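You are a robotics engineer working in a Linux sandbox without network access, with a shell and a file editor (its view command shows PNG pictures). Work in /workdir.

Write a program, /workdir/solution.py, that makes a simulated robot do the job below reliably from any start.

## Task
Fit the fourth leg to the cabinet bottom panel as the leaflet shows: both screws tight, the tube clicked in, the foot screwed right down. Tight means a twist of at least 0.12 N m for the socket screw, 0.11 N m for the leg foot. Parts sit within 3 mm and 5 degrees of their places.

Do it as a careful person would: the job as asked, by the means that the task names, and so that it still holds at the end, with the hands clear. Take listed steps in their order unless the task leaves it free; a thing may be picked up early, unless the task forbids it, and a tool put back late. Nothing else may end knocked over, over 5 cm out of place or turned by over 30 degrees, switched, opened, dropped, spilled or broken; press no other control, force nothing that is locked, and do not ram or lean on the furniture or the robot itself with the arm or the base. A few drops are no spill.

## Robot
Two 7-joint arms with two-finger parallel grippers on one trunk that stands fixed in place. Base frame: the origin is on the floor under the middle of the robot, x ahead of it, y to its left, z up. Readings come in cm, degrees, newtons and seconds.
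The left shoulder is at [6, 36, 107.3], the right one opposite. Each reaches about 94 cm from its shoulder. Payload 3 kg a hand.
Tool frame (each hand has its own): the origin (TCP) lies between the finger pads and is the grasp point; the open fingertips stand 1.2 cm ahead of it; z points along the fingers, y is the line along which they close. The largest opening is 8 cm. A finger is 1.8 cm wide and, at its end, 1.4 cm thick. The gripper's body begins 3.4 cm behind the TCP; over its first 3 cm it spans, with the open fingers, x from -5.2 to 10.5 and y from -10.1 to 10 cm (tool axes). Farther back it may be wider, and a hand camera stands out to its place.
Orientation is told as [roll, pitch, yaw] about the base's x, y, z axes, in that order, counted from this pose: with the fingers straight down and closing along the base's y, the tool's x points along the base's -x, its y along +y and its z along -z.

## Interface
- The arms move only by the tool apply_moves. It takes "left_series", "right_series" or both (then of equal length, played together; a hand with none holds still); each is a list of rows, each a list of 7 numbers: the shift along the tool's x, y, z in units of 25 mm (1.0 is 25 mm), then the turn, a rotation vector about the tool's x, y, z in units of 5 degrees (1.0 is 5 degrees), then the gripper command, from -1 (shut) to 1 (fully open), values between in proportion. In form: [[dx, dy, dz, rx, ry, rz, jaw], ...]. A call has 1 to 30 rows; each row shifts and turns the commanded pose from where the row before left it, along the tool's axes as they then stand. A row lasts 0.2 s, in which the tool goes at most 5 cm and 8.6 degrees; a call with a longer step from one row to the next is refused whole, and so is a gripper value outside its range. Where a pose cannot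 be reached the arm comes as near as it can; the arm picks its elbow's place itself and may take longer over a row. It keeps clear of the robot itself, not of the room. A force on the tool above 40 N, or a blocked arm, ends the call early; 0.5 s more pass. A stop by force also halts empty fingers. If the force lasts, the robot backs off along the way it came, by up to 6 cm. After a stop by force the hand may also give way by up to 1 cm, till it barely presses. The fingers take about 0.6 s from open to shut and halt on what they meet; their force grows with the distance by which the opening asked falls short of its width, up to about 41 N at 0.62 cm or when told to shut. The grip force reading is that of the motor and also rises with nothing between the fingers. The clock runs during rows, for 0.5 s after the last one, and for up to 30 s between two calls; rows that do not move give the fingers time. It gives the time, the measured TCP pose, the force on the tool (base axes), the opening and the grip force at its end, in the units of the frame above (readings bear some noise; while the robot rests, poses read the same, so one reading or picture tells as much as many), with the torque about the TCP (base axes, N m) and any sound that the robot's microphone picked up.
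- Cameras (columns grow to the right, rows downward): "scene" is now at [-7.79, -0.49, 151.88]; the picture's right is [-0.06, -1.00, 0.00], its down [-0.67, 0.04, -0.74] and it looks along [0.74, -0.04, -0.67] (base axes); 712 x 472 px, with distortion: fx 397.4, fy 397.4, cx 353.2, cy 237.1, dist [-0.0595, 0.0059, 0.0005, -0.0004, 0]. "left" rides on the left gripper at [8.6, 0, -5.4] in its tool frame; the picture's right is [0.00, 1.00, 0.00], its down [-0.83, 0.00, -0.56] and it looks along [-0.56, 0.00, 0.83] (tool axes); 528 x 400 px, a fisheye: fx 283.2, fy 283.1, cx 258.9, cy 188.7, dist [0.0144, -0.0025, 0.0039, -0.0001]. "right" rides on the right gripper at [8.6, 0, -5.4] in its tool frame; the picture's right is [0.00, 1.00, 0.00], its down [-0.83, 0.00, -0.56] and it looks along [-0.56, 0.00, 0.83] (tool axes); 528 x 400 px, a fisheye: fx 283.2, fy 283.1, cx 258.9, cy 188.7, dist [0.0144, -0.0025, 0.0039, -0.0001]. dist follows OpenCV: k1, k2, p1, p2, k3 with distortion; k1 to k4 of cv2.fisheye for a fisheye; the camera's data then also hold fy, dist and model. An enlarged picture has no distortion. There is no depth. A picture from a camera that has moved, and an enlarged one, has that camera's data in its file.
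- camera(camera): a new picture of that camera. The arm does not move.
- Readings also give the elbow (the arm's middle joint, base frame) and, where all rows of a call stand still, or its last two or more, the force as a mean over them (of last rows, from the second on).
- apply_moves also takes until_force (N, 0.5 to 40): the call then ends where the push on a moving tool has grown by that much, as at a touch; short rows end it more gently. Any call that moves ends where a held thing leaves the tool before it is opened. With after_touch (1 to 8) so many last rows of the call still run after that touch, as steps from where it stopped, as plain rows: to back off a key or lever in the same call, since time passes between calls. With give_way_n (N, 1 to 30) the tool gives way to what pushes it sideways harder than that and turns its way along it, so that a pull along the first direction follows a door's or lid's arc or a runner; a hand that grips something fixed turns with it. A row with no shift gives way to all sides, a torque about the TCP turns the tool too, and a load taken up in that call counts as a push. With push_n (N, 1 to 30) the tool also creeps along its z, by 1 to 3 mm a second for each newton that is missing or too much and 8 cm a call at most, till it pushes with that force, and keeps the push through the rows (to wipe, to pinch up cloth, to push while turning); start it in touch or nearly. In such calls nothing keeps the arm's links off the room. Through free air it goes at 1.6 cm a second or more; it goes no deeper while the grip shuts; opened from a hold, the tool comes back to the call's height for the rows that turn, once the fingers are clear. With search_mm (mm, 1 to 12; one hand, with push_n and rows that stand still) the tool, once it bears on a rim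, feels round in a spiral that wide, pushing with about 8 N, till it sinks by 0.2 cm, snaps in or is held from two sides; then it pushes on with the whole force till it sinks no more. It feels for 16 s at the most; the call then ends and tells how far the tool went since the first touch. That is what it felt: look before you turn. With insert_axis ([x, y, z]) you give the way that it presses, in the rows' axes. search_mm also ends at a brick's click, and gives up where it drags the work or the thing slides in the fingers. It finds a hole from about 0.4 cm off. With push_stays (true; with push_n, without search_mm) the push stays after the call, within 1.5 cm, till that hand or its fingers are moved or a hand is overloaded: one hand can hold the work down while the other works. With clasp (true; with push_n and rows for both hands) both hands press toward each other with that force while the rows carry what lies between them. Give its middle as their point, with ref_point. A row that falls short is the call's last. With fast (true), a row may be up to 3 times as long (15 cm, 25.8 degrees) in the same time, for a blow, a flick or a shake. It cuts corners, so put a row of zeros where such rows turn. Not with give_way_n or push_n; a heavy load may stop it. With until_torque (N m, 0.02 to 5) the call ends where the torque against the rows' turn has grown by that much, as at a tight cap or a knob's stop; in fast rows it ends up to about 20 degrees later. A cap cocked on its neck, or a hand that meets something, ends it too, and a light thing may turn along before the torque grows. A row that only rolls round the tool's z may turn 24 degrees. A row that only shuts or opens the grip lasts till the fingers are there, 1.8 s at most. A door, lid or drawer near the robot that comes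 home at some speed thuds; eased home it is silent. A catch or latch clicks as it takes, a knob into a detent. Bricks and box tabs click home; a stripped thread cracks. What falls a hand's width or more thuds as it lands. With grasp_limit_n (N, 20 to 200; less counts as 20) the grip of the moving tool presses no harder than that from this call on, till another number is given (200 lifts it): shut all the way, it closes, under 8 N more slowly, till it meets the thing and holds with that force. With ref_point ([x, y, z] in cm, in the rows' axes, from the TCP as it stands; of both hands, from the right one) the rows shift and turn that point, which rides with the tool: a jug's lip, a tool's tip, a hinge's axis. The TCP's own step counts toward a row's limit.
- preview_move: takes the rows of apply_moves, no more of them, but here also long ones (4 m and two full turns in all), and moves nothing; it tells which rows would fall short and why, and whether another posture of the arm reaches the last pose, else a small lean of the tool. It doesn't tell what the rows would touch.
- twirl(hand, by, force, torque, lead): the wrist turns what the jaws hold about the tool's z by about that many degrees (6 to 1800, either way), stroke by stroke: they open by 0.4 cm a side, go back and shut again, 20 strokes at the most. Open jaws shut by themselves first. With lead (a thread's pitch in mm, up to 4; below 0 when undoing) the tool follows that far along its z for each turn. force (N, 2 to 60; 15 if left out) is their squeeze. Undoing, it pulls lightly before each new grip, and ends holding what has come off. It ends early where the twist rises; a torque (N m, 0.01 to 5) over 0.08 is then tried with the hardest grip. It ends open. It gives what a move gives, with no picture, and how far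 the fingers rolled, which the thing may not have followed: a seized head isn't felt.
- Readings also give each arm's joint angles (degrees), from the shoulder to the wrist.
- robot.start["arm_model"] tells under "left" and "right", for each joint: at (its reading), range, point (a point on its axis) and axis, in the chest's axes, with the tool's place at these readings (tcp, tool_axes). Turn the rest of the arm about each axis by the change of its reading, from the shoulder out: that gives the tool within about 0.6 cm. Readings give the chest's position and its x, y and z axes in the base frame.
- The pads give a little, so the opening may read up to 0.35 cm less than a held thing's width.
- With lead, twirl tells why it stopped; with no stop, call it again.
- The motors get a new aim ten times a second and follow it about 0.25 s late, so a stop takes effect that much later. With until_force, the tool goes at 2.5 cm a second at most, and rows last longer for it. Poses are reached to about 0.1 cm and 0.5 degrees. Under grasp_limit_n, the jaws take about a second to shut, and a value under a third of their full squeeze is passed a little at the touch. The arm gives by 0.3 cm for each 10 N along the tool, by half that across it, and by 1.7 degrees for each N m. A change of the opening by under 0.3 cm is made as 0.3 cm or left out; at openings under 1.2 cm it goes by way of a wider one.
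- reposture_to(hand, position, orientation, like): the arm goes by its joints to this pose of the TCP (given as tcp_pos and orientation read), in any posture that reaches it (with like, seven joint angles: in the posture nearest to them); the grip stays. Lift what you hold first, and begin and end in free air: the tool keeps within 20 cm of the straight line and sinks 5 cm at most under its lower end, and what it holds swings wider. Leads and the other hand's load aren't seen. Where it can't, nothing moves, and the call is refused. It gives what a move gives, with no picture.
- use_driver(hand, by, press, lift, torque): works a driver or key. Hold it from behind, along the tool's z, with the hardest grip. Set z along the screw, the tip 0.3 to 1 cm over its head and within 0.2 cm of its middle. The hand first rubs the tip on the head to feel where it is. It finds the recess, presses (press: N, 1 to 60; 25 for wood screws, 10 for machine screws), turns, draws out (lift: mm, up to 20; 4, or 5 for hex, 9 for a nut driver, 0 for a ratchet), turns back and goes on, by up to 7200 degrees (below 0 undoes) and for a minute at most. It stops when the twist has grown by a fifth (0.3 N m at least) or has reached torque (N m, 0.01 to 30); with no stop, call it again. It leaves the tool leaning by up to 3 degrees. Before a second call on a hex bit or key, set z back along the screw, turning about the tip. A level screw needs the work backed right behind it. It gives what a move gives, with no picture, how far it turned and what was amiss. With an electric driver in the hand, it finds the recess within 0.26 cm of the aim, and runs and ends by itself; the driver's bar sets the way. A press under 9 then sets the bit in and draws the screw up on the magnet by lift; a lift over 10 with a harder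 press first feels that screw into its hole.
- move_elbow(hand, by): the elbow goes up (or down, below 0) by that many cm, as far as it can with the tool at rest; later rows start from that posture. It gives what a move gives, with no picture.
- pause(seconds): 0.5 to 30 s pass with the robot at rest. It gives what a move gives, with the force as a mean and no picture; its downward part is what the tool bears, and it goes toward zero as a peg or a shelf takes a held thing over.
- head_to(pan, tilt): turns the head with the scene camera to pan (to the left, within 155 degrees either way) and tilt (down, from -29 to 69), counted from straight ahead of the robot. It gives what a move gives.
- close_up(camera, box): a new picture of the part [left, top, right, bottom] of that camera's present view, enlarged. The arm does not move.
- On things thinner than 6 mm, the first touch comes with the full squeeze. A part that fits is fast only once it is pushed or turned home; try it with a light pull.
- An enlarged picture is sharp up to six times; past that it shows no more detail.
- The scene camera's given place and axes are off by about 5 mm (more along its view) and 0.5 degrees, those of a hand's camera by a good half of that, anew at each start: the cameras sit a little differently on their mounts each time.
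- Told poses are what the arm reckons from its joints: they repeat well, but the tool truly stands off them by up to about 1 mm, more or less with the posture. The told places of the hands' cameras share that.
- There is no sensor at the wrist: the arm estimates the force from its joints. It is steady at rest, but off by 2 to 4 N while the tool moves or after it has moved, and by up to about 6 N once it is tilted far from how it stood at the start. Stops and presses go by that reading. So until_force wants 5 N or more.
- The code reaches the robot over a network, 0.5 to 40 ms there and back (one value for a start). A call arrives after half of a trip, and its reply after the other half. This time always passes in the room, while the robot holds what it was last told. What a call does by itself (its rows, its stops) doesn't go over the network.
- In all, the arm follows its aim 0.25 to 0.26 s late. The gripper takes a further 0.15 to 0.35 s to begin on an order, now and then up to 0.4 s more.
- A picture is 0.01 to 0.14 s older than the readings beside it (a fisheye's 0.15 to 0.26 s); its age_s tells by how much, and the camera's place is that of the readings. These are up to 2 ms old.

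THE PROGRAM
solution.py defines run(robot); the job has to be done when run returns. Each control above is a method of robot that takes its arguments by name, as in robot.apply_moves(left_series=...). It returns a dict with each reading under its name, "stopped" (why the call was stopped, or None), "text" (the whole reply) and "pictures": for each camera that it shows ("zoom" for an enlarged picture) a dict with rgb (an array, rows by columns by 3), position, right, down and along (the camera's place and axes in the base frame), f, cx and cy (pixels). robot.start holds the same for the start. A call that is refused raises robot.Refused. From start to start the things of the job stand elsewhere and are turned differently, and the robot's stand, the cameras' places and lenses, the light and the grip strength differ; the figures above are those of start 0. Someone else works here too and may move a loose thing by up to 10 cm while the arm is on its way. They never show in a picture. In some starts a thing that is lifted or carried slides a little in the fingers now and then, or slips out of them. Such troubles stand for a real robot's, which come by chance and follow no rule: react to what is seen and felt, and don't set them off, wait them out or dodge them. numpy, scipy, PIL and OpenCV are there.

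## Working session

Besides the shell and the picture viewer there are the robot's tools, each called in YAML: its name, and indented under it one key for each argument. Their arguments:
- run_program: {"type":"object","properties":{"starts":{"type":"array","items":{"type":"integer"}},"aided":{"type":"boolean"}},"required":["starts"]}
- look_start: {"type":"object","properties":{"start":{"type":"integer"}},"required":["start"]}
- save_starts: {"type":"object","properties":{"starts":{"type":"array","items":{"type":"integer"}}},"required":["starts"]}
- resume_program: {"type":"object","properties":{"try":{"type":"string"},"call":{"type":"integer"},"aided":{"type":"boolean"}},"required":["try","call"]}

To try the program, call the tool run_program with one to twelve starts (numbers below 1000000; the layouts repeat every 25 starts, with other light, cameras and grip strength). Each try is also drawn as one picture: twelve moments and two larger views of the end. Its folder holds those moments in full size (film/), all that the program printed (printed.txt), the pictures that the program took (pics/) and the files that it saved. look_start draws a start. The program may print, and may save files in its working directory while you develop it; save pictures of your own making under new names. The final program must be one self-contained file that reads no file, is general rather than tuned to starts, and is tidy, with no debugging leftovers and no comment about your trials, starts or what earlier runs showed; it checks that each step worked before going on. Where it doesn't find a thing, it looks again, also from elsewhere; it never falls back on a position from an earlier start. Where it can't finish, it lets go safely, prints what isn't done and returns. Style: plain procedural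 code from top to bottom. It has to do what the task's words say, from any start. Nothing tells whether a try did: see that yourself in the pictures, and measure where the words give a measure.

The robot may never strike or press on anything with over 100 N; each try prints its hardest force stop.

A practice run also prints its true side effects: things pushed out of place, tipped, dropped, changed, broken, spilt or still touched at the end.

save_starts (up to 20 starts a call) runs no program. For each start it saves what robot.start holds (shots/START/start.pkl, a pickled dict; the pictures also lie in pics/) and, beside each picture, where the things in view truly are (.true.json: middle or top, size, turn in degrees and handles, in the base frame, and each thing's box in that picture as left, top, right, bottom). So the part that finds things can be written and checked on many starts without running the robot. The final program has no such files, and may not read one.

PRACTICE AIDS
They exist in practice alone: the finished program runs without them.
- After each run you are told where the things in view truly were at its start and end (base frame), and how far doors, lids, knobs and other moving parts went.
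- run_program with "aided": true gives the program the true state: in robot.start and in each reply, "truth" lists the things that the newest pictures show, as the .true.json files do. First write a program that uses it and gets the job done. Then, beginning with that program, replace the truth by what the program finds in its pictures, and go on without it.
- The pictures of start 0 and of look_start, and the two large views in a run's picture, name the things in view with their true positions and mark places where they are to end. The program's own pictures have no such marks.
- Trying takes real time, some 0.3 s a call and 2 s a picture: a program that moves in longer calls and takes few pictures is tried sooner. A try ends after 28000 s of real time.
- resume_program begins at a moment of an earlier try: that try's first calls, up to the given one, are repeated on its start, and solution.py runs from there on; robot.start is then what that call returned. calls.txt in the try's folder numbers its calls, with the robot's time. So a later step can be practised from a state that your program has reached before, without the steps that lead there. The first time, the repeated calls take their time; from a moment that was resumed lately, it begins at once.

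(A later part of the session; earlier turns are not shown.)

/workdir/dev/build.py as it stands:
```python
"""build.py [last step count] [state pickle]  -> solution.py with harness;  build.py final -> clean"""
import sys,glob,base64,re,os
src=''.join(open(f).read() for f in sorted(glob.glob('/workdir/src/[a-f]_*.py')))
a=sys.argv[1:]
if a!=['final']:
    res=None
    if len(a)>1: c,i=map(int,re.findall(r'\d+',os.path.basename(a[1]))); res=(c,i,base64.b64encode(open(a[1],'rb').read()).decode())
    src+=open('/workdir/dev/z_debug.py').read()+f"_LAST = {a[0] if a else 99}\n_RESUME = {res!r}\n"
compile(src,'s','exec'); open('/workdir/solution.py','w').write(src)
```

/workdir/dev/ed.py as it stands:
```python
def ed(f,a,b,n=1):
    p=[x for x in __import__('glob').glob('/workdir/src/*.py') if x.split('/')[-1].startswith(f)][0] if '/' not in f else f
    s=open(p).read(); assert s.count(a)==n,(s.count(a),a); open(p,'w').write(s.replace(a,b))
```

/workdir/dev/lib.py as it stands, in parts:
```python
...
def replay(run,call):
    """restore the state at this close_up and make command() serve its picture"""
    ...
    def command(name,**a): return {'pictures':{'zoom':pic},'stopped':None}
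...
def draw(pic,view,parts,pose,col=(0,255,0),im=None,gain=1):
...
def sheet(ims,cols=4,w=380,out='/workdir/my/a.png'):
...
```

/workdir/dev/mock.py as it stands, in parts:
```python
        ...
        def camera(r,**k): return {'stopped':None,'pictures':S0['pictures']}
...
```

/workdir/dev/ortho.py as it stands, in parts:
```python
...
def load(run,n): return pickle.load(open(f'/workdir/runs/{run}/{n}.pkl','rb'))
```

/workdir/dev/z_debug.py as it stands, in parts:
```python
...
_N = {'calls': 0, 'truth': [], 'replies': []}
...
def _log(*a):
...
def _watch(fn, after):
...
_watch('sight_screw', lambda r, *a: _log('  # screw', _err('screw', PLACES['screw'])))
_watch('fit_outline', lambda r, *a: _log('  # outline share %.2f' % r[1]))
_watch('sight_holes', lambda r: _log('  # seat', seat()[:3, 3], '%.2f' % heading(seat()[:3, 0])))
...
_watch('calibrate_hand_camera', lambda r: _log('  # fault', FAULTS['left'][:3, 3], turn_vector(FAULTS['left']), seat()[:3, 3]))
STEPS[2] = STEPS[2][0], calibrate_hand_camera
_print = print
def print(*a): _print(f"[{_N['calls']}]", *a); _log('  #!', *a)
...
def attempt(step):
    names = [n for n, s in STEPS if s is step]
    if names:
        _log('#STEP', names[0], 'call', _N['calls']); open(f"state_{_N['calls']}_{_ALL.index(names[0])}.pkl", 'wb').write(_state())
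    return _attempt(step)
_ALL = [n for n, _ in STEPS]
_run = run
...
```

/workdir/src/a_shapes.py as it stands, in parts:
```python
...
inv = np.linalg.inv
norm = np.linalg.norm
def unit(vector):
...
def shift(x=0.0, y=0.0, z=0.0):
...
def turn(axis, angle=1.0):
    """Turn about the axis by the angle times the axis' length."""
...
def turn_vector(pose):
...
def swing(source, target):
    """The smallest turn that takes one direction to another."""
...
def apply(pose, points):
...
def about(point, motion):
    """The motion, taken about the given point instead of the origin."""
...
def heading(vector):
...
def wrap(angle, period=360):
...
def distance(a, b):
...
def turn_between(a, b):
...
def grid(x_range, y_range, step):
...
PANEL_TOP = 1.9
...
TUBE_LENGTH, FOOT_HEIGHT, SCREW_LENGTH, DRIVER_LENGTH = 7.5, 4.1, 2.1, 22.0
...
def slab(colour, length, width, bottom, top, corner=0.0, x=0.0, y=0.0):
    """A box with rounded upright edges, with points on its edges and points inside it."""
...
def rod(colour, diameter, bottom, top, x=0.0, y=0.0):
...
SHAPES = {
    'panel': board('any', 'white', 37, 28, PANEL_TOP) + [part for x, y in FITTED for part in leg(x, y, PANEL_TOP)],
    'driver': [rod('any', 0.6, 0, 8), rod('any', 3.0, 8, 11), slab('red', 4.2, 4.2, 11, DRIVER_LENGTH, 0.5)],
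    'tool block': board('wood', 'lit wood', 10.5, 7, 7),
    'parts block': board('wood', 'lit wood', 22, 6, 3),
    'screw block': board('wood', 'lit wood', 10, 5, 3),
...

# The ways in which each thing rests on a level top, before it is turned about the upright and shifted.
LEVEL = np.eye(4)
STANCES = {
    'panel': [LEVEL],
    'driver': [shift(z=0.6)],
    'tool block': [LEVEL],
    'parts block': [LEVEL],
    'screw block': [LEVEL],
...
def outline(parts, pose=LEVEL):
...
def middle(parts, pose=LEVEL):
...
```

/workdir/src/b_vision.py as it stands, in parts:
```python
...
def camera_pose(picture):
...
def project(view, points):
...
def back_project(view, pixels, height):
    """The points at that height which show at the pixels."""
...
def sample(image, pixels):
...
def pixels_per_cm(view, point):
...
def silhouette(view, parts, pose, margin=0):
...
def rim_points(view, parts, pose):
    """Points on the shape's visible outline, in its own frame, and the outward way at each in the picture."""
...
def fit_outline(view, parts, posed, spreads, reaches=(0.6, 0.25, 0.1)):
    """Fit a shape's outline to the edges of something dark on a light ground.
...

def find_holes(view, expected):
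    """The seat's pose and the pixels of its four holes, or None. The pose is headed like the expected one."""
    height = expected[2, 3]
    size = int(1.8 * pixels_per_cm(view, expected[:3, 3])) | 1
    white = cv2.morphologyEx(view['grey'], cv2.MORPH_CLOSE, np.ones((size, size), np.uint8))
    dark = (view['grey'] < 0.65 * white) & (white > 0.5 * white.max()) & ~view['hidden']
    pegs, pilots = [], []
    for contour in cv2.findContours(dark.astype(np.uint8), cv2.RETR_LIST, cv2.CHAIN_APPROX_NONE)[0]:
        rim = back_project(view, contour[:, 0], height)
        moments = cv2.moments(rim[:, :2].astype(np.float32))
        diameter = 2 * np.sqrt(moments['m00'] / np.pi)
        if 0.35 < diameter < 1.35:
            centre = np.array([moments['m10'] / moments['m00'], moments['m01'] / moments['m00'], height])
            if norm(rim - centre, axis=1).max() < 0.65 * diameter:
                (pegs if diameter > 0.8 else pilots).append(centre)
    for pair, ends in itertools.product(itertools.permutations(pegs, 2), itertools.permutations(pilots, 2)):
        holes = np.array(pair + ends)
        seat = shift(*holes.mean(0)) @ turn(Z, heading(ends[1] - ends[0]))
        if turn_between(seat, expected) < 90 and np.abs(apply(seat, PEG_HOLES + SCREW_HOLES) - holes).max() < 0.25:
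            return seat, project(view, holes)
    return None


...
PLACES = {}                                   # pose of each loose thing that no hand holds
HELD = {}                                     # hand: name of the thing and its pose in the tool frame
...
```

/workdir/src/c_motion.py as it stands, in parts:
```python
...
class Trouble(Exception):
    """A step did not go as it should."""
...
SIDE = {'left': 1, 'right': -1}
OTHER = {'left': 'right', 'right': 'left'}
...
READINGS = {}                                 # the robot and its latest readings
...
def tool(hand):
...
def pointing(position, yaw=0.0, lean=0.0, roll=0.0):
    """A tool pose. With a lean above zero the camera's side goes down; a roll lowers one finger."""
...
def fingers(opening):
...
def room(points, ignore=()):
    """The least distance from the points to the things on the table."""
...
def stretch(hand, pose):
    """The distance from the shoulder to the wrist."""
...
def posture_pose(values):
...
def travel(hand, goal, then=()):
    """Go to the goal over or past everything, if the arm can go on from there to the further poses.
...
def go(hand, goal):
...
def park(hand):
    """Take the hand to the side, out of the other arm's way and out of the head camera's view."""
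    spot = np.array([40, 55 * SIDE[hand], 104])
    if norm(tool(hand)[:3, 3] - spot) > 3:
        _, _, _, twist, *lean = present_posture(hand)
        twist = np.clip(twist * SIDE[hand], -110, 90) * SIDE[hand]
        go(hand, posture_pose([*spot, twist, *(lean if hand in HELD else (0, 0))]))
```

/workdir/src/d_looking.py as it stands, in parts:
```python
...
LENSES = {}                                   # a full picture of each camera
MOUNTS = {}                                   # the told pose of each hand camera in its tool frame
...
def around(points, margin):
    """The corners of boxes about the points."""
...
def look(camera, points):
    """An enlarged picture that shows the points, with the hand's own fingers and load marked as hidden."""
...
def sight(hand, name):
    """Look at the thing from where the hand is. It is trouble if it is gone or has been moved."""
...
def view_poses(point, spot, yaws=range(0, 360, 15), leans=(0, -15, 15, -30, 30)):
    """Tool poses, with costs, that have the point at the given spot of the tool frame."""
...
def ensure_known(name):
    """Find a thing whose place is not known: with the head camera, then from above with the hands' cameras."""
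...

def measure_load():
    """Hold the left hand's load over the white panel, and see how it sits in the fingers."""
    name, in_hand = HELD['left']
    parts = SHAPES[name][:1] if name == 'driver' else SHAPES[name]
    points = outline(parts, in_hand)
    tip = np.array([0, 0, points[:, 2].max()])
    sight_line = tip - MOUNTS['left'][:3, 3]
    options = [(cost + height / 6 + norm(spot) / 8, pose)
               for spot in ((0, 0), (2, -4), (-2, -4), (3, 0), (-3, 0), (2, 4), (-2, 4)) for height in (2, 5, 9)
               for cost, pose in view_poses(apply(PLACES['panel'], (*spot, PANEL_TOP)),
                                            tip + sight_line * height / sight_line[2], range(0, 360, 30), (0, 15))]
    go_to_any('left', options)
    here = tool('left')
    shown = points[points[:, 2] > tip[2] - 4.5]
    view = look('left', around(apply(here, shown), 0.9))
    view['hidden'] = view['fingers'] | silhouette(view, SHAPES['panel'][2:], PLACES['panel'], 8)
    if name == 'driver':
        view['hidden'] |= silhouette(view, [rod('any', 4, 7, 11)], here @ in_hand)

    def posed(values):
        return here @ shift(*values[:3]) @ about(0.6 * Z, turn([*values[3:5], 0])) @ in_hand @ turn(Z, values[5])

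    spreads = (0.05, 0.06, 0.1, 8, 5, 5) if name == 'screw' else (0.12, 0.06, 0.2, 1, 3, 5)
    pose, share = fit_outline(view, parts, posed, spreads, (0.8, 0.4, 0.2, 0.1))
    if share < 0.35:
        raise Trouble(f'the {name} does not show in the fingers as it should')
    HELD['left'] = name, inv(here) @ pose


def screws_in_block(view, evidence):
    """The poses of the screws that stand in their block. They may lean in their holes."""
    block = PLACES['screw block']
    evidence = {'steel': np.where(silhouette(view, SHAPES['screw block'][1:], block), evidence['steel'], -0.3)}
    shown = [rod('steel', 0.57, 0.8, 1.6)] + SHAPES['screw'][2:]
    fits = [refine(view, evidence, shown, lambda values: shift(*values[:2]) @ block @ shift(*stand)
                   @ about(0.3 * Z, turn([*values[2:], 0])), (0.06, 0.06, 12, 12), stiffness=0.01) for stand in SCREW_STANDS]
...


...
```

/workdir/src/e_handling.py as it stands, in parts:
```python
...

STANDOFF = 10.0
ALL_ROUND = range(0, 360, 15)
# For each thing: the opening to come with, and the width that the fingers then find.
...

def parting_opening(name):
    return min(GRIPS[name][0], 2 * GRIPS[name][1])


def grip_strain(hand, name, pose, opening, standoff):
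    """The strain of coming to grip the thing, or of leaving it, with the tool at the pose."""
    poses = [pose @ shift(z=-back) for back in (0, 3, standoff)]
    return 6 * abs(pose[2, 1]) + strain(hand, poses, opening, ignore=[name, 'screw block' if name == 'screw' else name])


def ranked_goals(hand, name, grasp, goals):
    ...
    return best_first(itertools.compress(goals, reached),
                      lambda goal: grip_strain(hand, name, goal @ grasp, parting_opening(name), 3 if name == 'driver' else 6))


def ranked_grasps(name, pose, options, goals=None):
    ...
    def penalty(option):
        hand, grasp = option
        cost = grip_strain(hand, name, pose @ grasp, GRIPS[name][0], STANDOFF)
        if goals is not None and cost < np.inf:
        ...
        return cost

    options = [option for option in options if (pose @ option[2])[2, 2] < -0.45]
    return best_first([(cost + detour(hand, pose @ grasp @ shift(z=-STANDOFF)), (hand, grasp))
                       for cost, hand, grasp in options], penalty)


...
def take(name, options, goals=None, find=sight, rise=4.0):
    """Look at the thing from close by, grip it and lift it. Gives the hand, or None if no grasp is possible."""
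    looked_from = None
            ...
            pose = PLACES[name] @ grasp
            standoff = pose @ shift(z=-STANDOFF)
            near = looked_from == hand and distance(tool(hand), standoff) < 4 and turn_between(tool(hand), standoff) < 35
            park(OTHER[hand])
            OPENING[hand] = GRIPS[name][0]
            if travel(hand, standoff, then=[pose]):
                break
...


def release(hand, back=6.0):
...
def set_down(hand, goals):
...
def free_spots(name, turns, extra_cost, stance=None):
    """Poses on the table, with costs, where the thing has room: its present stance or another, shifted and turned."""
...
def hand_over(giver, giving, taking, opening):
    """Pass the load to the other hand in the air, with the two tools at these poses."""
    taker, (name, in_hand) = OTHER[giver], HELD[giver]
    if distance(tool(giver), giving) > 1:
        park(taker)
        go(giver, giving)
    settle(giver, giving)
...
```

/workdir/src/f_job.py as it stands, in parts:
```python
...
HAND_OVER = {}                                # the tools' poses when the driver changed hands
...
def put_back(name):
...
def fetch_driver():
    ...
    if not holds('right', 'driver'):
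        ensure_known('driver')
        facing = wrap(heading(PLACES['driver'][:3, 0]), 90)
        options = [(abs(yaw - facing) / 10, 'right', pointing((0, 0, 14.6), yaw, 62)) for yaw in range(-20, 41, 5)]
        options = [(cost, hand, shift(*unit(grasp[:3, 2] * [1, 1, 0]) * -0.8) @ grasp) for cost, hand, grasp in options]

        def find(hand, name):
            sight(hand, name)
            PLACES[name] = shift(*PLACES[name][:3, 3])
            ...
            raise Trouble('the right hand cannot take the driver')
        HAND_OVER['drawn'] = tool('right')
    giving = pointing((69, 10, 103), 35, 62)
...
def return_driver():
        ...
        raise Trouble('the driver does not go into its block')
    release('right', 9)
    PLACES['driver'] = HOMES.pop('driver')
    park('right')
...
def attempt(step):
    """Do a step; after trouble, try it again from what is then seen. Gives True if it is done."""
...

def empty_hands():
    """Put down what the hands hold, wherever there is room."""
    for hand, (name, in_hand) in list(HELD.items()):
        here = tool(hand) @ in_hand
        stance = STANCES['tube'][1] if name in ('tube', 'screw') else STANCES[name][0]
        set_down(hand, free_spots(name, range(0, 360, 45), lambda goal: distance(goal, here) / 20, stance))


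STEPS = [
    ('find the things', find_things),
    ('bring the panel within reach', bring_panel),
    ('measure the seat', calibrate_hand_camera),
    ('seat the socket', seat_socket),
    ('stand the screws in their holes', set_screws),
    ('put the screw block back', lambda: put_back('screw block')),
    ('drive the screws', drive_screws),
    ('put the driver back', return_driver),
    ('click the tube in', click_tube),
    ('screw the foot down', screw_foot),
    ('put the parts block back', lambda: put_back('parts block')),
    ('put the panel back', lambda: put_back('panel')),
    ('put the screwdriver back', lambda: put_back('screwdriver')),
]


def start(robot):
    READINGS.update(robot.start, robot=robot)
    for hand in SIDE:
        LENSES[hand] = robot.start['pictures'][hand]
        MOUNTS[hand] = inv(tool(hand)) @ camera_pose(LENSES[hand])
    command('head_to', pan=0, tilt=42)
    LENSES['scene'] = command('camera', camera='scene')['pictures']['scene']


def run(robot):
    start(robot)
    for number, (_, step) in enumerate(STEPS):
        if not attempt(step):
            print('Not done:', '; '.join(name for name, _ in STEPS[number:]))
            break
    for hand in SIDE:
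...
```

```bash
cd /workdir; cat > dev/ik.py <<'E'
exec(open('/workdir/dev/lib.py').read())
st=pickle.load(open(glob.glob('/workdir/shots/*/start.pkl')[0],'rb'))
def fk(hand,q,elbow=False):
    m=st['arm_model'][hand]; T=np.eye(4)
    for i in range(7):
        if i==3: el=apply(T,m['point'][3])+[0,0,107.3]
        T=T@about(m['point'][i],turn(m['axis'][i],q[i]-m['at'][i]))
    t=shift(*m['tcp']); t[:3,:3]=np.array(m['tool_axes']).T
    P=shift(z=107.3)@T@t
    return (P,el) if elbow else P
def ik(hand,pose,q0,fix=None,w=1e-3):
    rg=np.array(st['arm_model'][hand]['range'])
    def res(q):
        P=fk(hand,q); r=np.r_[P[:3,3]-pose[:3,3],turn_vector(inv(P)@pose)*.3,(q-q0)*w]
        return r if fix is None else np.r_[r,(q[fix[0]]-fix[1])*.3]
    r=least_squares(res,np.clip(q0,rg[:,0]+.1,rg[:,1]-.1),bounds=(rg[:,0],rg[:,1]),xtol=1e-4,ftol=1e-5,max_nfev=60)
    return r.x,norm(r.fun[:6])
E
cat > dev/t7.py <<'E'
exec(open('/workdir/dev/ik.py').read())
print(fk('right',[41.4, 51.0, -21.8, 93.0, 73.1, -27.0, -33.0],True))
for y in (-24,-14,-4):
  for yaw in (-15,0,15,25):
    g=pointing((89.5,y,89.2),yaw,62); g=shift(*unit(g[:3,2]*[1,1,0])*-1.0)@g
    out=[]
    for pose in (g@shift(z=-10),g,shift(z=9)@g):
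        s=[]
        for j3 in (-60,-30,0,30,60):
            best=None
            for j5 in (-90,0,90):
                q,e=ik('right',pose,np.array([20-j3*.7,60,j3,70,j5,0,-45-j5*.7]),(2,j3))
                if e<.05 and (best is None or abs(q[4])<abs(best[4])): best=q
            s.append('   --   ' if best is None else '%4d/%-3d'%(best[4],best[5]))
        out.append(' '.join(s)+' st%.0f'%stretch('right',pose))
    print(y,yaw,' | '.join(out))
E
time python3 dev/t7.py
```

```text
(array([[ -0.45,   0.26,   0.85,  79.97],
       [  0.12,   0.97,  -0.23, -21.75],
       [ -0.88,  -0.  ,  -0.47,  94.  ],
       [  0.  ,   0.  ,   0.  ,   1.  ]]), array([ 30.07, -18.86, 121.23]))
-24 -15    0/-15   73/-22    --       --    -132/53  st54 |   82/1      --       --    -122/34  -138/49  st63 |   70/3    -79/7    -97/20  -111/32  -126/47  st62
-24 0  148/13     4/-31    --       --    -141/35  st53 |  -37/-26   -2/-22   30/-24   45/-31 -141/31  st63 |  -64/-23  -10/-17   47/-19   66/-28 -128/30  st61
-24 15  142/33   144/20   153/12     0/-32 -148/15  st53 |  141/29   -42/-31  -25/-24    7/-23   37/-27 st63 |  128/28   -63/-27  -38/-19   17/-18   62/-25 st61
-24 25  136/45   129/30   126/20   -34/-25   13/-23 st54 |  140/41   127/27   -72/-25  -39/-16   39/-16 st63 |  128/40   114/25   103/13    89/0    -96/6   st61
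-14 -15    --     132/-31    --    -113/44  -128/61  st57 |   29/2    -72/14   -96/27  -115/40  -135/54  st65 |   25/5    -63/14   -87/27  -105/39  -125/54  st64
-14 0  -20/-23   27/-24   48/-32    --    -137/43  st56 |  106/5     32/-14    --    -125/24  -139/37  st65 |   94/7      --     -98/10  -112/22  -127/37  st63
-14 15  143/24   154/11     0/-31    --    -143/23  st55 |  -47/-30  -34/-23   -1/-21   32/-23   47/-30 st65 |  -70/-30  -67/-19   -1/-16   66/-18   71/-30 st63
-14 25  139/37   136/23   -33/-31   -9/-27   25/-29 st55 |  139/32   -62/-29  -52/-20   -3/-18   51/-20 st65 |  126/32   -94/-29  101/5      4/-13 -107/10  st63
-4 -15  -14/9    -69/24   -90/37  -107/51  -126/67  st62 |    5/15   -52/22   -83/34  -107/45  -132/57  st69 |    7/17   -47/24   -77/34  -100/46  -123/59  st68
-4 0  -27/-12  122/-19   83/-32 -120/34  -133/49  st59 |   59/4    -64/5    -94/17  -115/29  -135/41  st68 |   58/7    -50/5    -83/17  -104/29  -124/42  st67
-4 15  -35/-31   -6/-26   22/-27    --    -139/30  st58 |  114/10   -32/-13  -97/0   -116/11  -132/23  st68 |  104/14    78/0    -79/0   -102/12  -120/25  st66
-4 25  139/28   -34/-32  -14/-27   12/-27 -138/17  st58 |  130/21   114/9    -34/-14  -99/0   -119/12  st68 |  119/23   100/10    75/-1   -85/2   -108/15  st66
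real	0m14.263s
user	0m14.205s
sys	0m0.074s
```

```bash
cd /workdir; python3 - <<'E'
import pickle
for run in ('105','108'):
  R=pickle.load(open(f'/workdir/runs/024_start{run}/replies.pkl','rb'))
  for n,name,k,r,s in R:
    if 141<=n<=168 and name=='apply_moves':
        h='right' if 'right_series' in k else 'left'
        print(run,n,h,r[h+'_tcp_pos'],[round(x) for x in r[h+'_orientation']],[round(x) for x in r.get(h+'_joint angles')],r.get(h+'_elbow'))
E
cat > dev/t7.py <<'E'
exec(open('/workdir/dev/ik.py').read())
for name,pose in [('ho%d'%yaw,pointing((69,10,103),yaw,62)) for yaw in (35,20,10,0)]+[('g%d %d'%(y,yaw),pointing((88.5,y,89.2),yaw,62)) for y,yaw in ((-24,-20),(-24,-15),(-19,-15),(-14,-10),(-9,-5),(-4,0))]:
    s=[]
    for j3 in (-30,-15,0,15,30):
        q,e=ik('right',pose,np.array([20-j3*.7,60,j3,70,-90,20,20]),(2,j3))
        s.append('     --     ' if e>.05 else '%3d/%4d/%-3d'%(q[3],q[4],q[5]))
    print(name,' '.join(s))
E
python3 dev/t7.py
```

```text
105 141 right [77.96, -7.08, 82.57] [0, 0, 116] [18, 60, 6, 60, -6, 59, -92] [35.71, -25.38, 115.71]
105 143 right [78.83, -12.02, 93.94] [0, -62, -10] [70, 66, -53, 96, 66, -8, -2] [23.01, -9.39, 115.79]
105 147 right [81.12, -12.8, 93.94] [1, -62, -11] [66, 67, -53, 92, 65, -7, -1] [24.71, -10.29, 114.81]
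105 148 right [87.18, -13.87, 90.58] [-1, -62, -9] [58, 80, -57, 76, 62, 0, 8] [28.89, -12.79, 108.3]
105 149 right [89.74, -14.24, 89.2] [1, -62, -10] [53, 86, -60, 67, 59, 3, 15] [30.8, -14.88, 105.51]
105 150 right [89.74, -14.27, 89.2] [1, -62, -11] [53, 86, -60, 67, 60, 2, 14] [30.9, -14.89, 105.6]
105 151 right [89.79, -14.26, 98.15] [0, -62, -10] [56, 77, -63, 72, 60, 8, 9] [29.8, -13.9, 110.79]
105 153 right [69.04, 10.08, 103.05] [0, -62, 35] [28, 35, 16, 104, 26, -22, -30] [26.81, -22.49, 128.6]
105 154 right [69.12, 9.94, 102.94] [1, -62, 34] [27, 35, 17, 104, 25, -23, -29] [27.01, -22.79, 128.5]
105 155 right [68.92, 10.05, 103.08] [-1, -62, 36] [28, 35, 16, 104, 26, -23, -30] [26.7, -22.5, 128.61]
105 156 right [69.0, 10.06, 102.97] [1, -62, 35] [26, 35, 18, 104, 24, -23, -29] [27.1, -22.98, 128.49]
105 158 left [69.65, 10.31, 115.15] [0, 0, -145] [-13, 33, 51, 72, -25, 87, -110] [28.6, 34.59, 130.89]
105 159 left [69.66, 10.6, 112.73] [0, 0, -145] [-14, 33, 51, 76, -25, 83, -110] [28.52, 35.1, 131.0]
105 160 left [69.68, 10.5, 112.72] [0, 0, -145] [-14, 33, 51, 76, -25, 83, -110] [28.52, 35.1, 131.0]
105 161 left [69.71, 10.46, 108.18] [0, 0, -145] [-15, 34, 50, 82, -26, 77, -109] [28.9, 35.71, 130.57]
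105 162 left [69.69, 10.45, 108.19] [0, 0, -145] [-15, 34, 50, 82, -26, 76, -109] [28.82, 35.7, 130.6]
105 163 right [69.02, 9.95, 103.01] [0, -62, 35] [26, 35, 18, 104, 24, -23, -29] [27.1, -22.99, 128.61]
105 164 right [63.95, 6.44, 106.23] [0, -62, 35] [17, 24, 27, 119, 25, -26, -29] [23.71, -26.71, 133.11]
105 166 right [39.96, -54.99, 104.11] [0, 0, 35] [-138, 59, 119, 146, -50, 79, -24] [-8.01, -58.11, 126.79]
105 168 left [79.78, 29.39, 97.72] [0, 0, -150] [-23, 48, 43, 72, -32, 72, -130] [33.59, 41.6, 123.81]
108 141 right [79.06, -6.06, 83.01] [-7, 0, 94] [18, 58, 7, 65, -10, 50, -67] [35.29, -25.28, 116.82]
108 143 right [79.43, -14.04, 94.11] [0, -62, -5] [53, 52, -34, 100, 45, -21, -2] [27.2, -15.39, 121.21]
108 147 right [81.24, -13.19, 93.92] [0, -62, -5] [55, 57, -38, 95, 49, -17, -1] [27.3, -14.2, 119.0]
108 148 right [87.34, -13.61, 90.59] [1, -62, -6] [49, 70, -41, 77, 48, -10, 4] [31.1, -15.6, 112.11]
108 149 right [89.99, -13.99, 89.23] [0, -62, -5] [47, 78, -46, 67, 48, -5, 9] [32.37, -16.81, 108.32]
108 150 right [90.03, -13.94, 89.28] [0, -62, -5] [47, 78, -46, 67, 48, -5, 9] [32.37, -16.81, 108.32]
108 151 right [90.06, -13.92, 98.22] [0, -62, -5] [50, 69, -49, 72, 50, 0, 3] [31.0, -16.0, 113.79]
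108 153 right [69.02, 10.01, 103.08] [-1, -62, 35] [32, 34, 9, 105, 18, -22, -19] [26.09, -21.89, 128.81]
108 154 right [68.96, 9.96, 102.96] [1, -62, 34] [30, 34, 11, 105, 16, -22, -18] [26.51, -22.4, 128.79]
108 155 right [69.04, 9.98, 102.98] [0, -62, 35] [32, 34, 9, 105, 18, -22, -19] [26.2, -21.91, 128.7]
108 157 left [69.6, 10.43, 115.17] [0, 0, -145] [-11, 32, 48, 72, -23, 86, -111] [28.19, 34.1, 131.09]
108 158 left [69.64, 10.42, 112.81] [0, 0, -145] [-12, 32, 48, 76, -23, 82, -111] [28.2, 34.6, 131.3]
108 159 left [69.69, 10.57, 112.62] [0, 0, -145] [-12, 32, 48, 76, -23, 82, -111] [28.1, 34.7, 131.29]
108 160 left [69.71, 10.42, 112.65] [0, 0, -145] [-12, 32, 48, 76, -23, 82, -111] [28.22, 34.59, 131.2]
108 161 left [69.57, 10.52, 108.24] [0, 0, -145] [-14, 33, 48, 82, -24, 76, -110] [28.61, 35.4, 130.9]
108 162 left [69.69, 10.46, 108.25] [0, 0, -145] [-14, 33, 48, 82, -25, 76, -110] [28.62, 35.39, 130.8]
108 163 right [69.06, 10.03, 103.01] [0, -62, 35] [32, 34, 9, 105, 18, -22, -19] [26.21, -21.91, 128.71]
108 164 right [64.0, 6.49, 106.21] [0, -62, 35] [28, 23, 12, 120, 16, -25, -17] [22.4, -25.1, 133.42]
108 166 right [40.02, -54.95, 104.24] [0, 0, 35] [-136, 62, 118, 145, -52, 82, -22] [-7.81, -59.3, 125.6]
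108 168 left [81.78, 26.89, 97.69] [0, 0, -150] [-16, 52, 39, 62, -31, 75, -130] [35.3, 38.8, 121.51]
ho35 102/ -31/-23 105/ -13/-21      --           --       87/-127/6  
ho20      --           --       91/-109/12   92/-111/17   94/-114/22 
ho10  93/ -87/12   93/ -93/18   94/ -98/23   94/-102/28   95/-107/33 
ho0  94/ -75/23   93/ -83/28   93/ -89/33   93/ -95/39   93/-100/44 
g-24 -20      --           --           --       76/-111/32   77/-118/39 
g-24 -15      --           --           --       75/-116/27   77/-122/34 
g-19 -15  72/ -82/10       --       72/-103/24   73/-111/30   74/-119/37 
g-14 -10  68/ -80/8    67/ -92/15   68/-102/22   69/-110/28   70/-118/35 
g-9 -5  63/ -74/7    62/ -88/13   63/ -99/19   64/-108/26   65/-117/32 
g-4 0  57/ -64/5    56/ -81/11   56/ -94/17   56/-105/23   57/-115/29 
```

```bash
cd /workdir; cat > dev/e1.py <<'E'
exec(open('/workdir/dev/ed.py').read())
ed('a',"slab('red', 4.2, 4.2, 11, DRIVER_LENGTH, 0.5)]","slab('red', 4.1, 4.1, 11.1, DRIVER_LENGTH - 0.2, 0.7)]")
ed('a','''# The ways in which each thing rests''','''# The end of the driver, with its point.
BIT = [rod('any', 0.55, 0.8, 2.5), rod('any', 0.65, 2.5, 4.0)]
BIT[0]['outline'] = np.vstack([BIT[0]['outline'], (0, 0, 0)])

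# The ways in which each thing rests''')
ed('b','''def find_holes(''','''def find_tip(view, pose):
    """Lay the outline of the driver's bit on its faint edges. Gives the tip's place and the mean contrast."""
    points, normals = rim_points(view, BIT, pose)
    shifts = grid((-1.6, 1.6), (-1.6, 1.6), 0.02) * pixels_per_cm(view, pose[:3, 3])
    spots = project(view, apply(pose, points)) + shifts[:, None]
    contrast = sample(view['light'], spots + 3 * normals) - sample(view['light'], spots - 3 * normals)
    contrast = np.clip(contrast, -0.1, 0.1).mean(1)
    return back_project(view, project(view, pose[:3, 3]) + shifts[contrast.argmax()], pose[2, 3])[0], contrast.max()


def find_holes(''')
s=open('/workdir/src/d_looking.py').read()
a=s.index('def measure_load'); b=s.index('def screws_in_block')
s=s[:a]+'''def show_load(margin):
    """Hold the left hand's load over the white panel. Gives a picture of its end."""
    name, in_hand = HELD['left']
    points = outline(SHAPES[name], in_hand)
    tip = np.array([0, 0, points[:, 2].max()])
    sight_line = tip - MOUNTS['left'][:3, 3]
    options = [(cost + height / 6 + norm(spot) / 8, pose)
               for spot in ((0, 0), (2, -4), (-2, -4), (3, 0), (-3, 0), (2, 4), (-2, 4)) for height in (2, 5, 9)
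               for cost, pose in view_poses(apply(PLACES['panel'], (*spot, PANEL_TOP)),
                                            tip + sight_line * height / sight_line[2], range(0, 360, 30), (0, 15))]
    go_to_any('left', options)
    view = look('left', around(apply(tool('left'), points[points[:, 2] > tip[2] - 4.5]), margin))
    view['hidden'] = view['fingers'] | silhouette(view, SHAPES['panel'][2:], PLACES['panel'], 8)
    return view


def measure_load():
    """See how the left hand's load sits in the fingers."""
    name, in_hand = HELD['left']
    view = show_load(2.0 if name == 'driver' else 0.9)
    here = tool('left')

    def posed(values):
        return here @ shift(*values[:3]) @ about(0.6 * Z, turn([*values[3:5], 0])) @ in_hand @ turn(Z, values[5])

    if name == 'driver':
        tip, contrast = find_tip(view, here @ in_hand)
        pivot = apply(here, -6 * Z)
        pose = about(pivot, swing(apply(here, in_hand[:3, 3]) - pivot, tip - pivot)) @ here @ in_hand
        shown = contrast > 0.025
    else:
        spreads = (0.05, 0.06, 0.1, 8, 5, 5) if name == 'screw' else (0.12, 0.06, 0.2, 1, 3, 5)
        pose, share = fit_outline(view, SHAPES[name], posed, spreads, (0.8, 0.4, 0.2, 0.1))
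        shown = share > 0.35
    if not shown:
        raise Trouble(f'the {name} does not show in the fingers as it should')
    HELD['left'] = name, inv(here) @ pose


def sight_tool_block():
    """Look down on the tool block with the right camera. The driver stands in its middle."""
    park('left')
    go_to_any('right', view_poses(apply(PLACES['tool block'], 7 * Z), (-14, 0, 22), (0, 15, -15), (0, 15)))
    sight('right', 'tool block')
    block = PLACES['tool block']
    PLACES['driver'] = shift(*block[:3, 3]) @ turn(Z, wrap(heading(block[:3, 0]), 90)) @ STANCES['driver'][0]


def check_driver(hand, name):
    """Seen from the side, the driver's distance is unsure, so this only checks that it is still there."""
    known = PLACES[name]
    sight(hand, name)
    if distance(PLACES[name], known) > 2:
        raise Trouble('the driver has been moved')
    PLACES[name] = known


'''+s[b:]
open('/workdir/src/d_looking.py','w').write(s)
ed('e',"STANDOFF = 10.0\n","")
ed('e','''def parting_opening(name):''','''def standoff(name):
    """How far before a grasp the hand stops to look."""
    return 6.0 if name == 'driver' else 10.0


def parting_opening(name):''')
ed('e','''def grip_strain(hand, name, pose, opening, standoff):''','''def grip_strain(hand, name, pose, opening, way):''')
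ed('e',"for back in (0, 3, standoff)]","for back in (0, 3, way)]")
ed('e',"parting_opening(name), 3 if name == 'driver' else 6))","parting_opening(name), 0.6 * standoff(name)))")
ed('e',"GRIPS[name][0], STANDOFF)","GRIPS[name][0], standoff(name))")
ed('e',"if (pose @ option[2])[2, 2] < -0.45]","if option[1] not in HELD and (pose @ option[2])[2, 2] < -0.45]")
ed('e',"pose @ grasp @ shift(z=-STANDOFF))","pose @ grasp @ shift(z=-standoff(name)))")
ed('e','''            standoff = pose @ shift(z=-STANDOFF)
            near = looked_from == hand and distance(tool(hand), standoff) < 4 and turn_between(tool(hand), standoff) < 35
''','''            before = pose @ shift(z=-standoff(name))
            near = looked_from == hand and distance(tool(hand), before) < 4 and turn_between(tool(hand), before) < 35
''')
ed('e',"if travel(hand, standoff, then=[pose]):","if travel(hand, before, then=[pose]):")
ed('e','''    taker, (name, in_hand) = OTHER[giver], HELD[giver]
''','''    taker, (name, in_hand) = OTHER[giver], HELD[giver]
    if taker in HELD:
        raise Trouble(f'the {taker} hand is not free to take the {name}')
''')
s=open('/workdir/src/f_job.py').read()
a=s.index("        ensure_known('driver')"); b=s.index("        HAND_OVER['drawn']")
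s=s[:a]+'''        ensure_known('driver')
        ensure_known('tool block')
        sight_tool_block()
        options = [(abs(yaw) / 5, 'right', turn(Z, yaw) @ pointing((-1, 0, 14.6), 0, 62)) for yaw in range(-10, 21, 5)]
        if not take('driver', options, find=check_driver, rise=9):
            raise Trouble('the right hand cannot take the driver')
'''+s[b:]
s=s.replace("""    release('right', 9)
""","""    release('right')
""")
a=s.index("def empty_hands")
s=s[:a]+'''def empty_hands():
    """Put down what the hands hold, wherever there is room."""
    for hand, (name, in_hand) in list(HELD.items()):
        here = tool(hand) @ in_hand
        stances = {'driver': shift(z=1) @ turn(Y, 60), 'tube': STANCES['tube'][1] @ turn(Y, 180 * (here[2, 2] < 0))}
        set_down(hand, free_spots(name, range(0, 360, 45), lambda goal: distance(goal, here) / 20,
                                  stances.get(name, STANCES.get(name, [LEVEL])[0])))


# Each step: what it is called, what does it, and whether the later work depends on it.
STEPS = [
    ('find the things', find_things, True),
    ('bring the panel within reach', bring_panel, True),
    ('measure the seat', calibrate_hand_camera, True),
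    ('seat the socket', seat_socket, True),
    ('stand the screws in their holes', set_screws, True),
    ('put the screw block back', lambda: put_back('screw block'), False),
    ('drive the screws', drive_screws, True),
    ('put the driver back', return_driver, False),
    ('click the tube in', click_tube, True),
    ('screw the foot down', screw_foot, True),
    ('put the parts block back', lambda: put_back('parts block'), False),
    ('put the panel back', lambda: put_back('panel'), False),
    ('put the screwdriver back', lambda: put_back('screwdriver'), False),
]


def start(robot):
    READINGS.update(robot.start, robot=robot)
    for hand in SIDE:
        LENSES[hand] = robot.start['pictures'][hand]
        MOUNTS[hand] = inv(tool(hand)) @ camera_pose(LENSES[hand])
    command('head_to', pan=0, tilt=42)
    LENSES['scene'] = command('camera', camera='scene')['pictures']['scene']


def run(robot):
    start(robot)
    undone, stuck = [], False
    for name, step, needed in STEPS:
        if (stuck and needed) or not attempt(step):
            undone.append(name)
            stuck = stuck or needed
            if step is not drive_screws:
                attempt(empty_hands)
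    for hand in SIDE:
        attempt(lambda: park(hand))
    print('Not done: ' + '; '.join(undone) if undone else 'The leg is fitted.')
'''
open('/workdir/src/f_job.py','w').write(s)
ed('c','''        go(hand, posture_pose([*spot, twist, *(lean if hand in HELD else (0, 0))]))
''','''        go(hand, posture_pose([*spot, twist, *(lean if hand in HELD else (0, 0))]))
        joints = READINGS[f'{hand}_joint angles']
        if max(abs(joints[2]), abs(joints[4])) > 50 and hand not in HELD:
            command('reposture_to', hand=hand, position=READINGS[f'{hand}_tcp_pos'], orientation=READINGS[f'{hand}_orientation'],
                    like=[30 * SIDE[hand], -15, 0, 140, 0, 25, joints[6]])
''')
ed('c','''    """Take the hand to the side, out of the other arm's way and out of the head camera's view."""''','''    """Take the hand to the side, with its elbow up, out of the other arm's way and out of the head camera's view."""''')
z=open('/workdir/dev/z_debug.py').read()
z=z.replace("STEPS[2] = STEPS[2][0], calibrate_hand_camera","STEPS[2] = STEPS[2][0], calibrate_hand_camera, True").replace("[n for n, s in STEPS if s is step]","[n for n, s, _ in STEPS if s is step]").replace("[n for n, _ in STEPS]","[n for n, *_ in STEPS]")
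z=z.replace("_watch('fit_outline'","_watch('find_tip', lambda r, *a: _log('  # tip contrast %.3f' % r[1], [r[0] - t['pivot'] for t in _N['truth'] if t['name'].endswith('screwdriver shaft')]))\n_watch('fit_outline'")
z=z.replace("""j7 {READINGS[h + '_joint angles'][6]:.0f}\"""","""j{np.round(READINGS[h + '_joint angles'])[[2, 4, 5, 6]].astype(int)}\"""")
open('/workdir/dev/z_debug.py','w').write(z)
E
python3 dev/e1.py; cat > dev/t7.py <<'E'
exec(open('/workdir/dev/lib.py').read())
def go_to_any(*a,**k): pass
ims=[]
for a in sys.argv[1:]:
    run,c=a.split(':'); cam,pic,truth=replay(run,int(c)); here=tool('left'); v=show_load(2)
    print(find_tip(v,here@HELD['left'][1]),[t['pivot'] for t in truth if t['name'].endswith('shaft')]); measure_load(); print(HELD['left'][1][:3,2:].T)
    ims.append(draw(pic,v,BIT,here@HELD['left'][1]))
sheet(ims,4,400)
E
python3 dev/t7.py 024/105:170 024/108:170; python3 dev/build.py 99
```

```text
(array([78.62, 28.73, 77.92]), np.float32(0.0782836)) [[78.6, 28.8, 78.0]]
[[ 0.05  0.   -1.  ]
 [-1.34 -0.06 19.77]]
(array([80.82, 26.16, 77.94]), np.float32(0.08417937)) [[80.8, 26.2, 77.9]]
[[ 0.05 -0.   -1.  ]
 [-1.28  0.09 19.77]]
```

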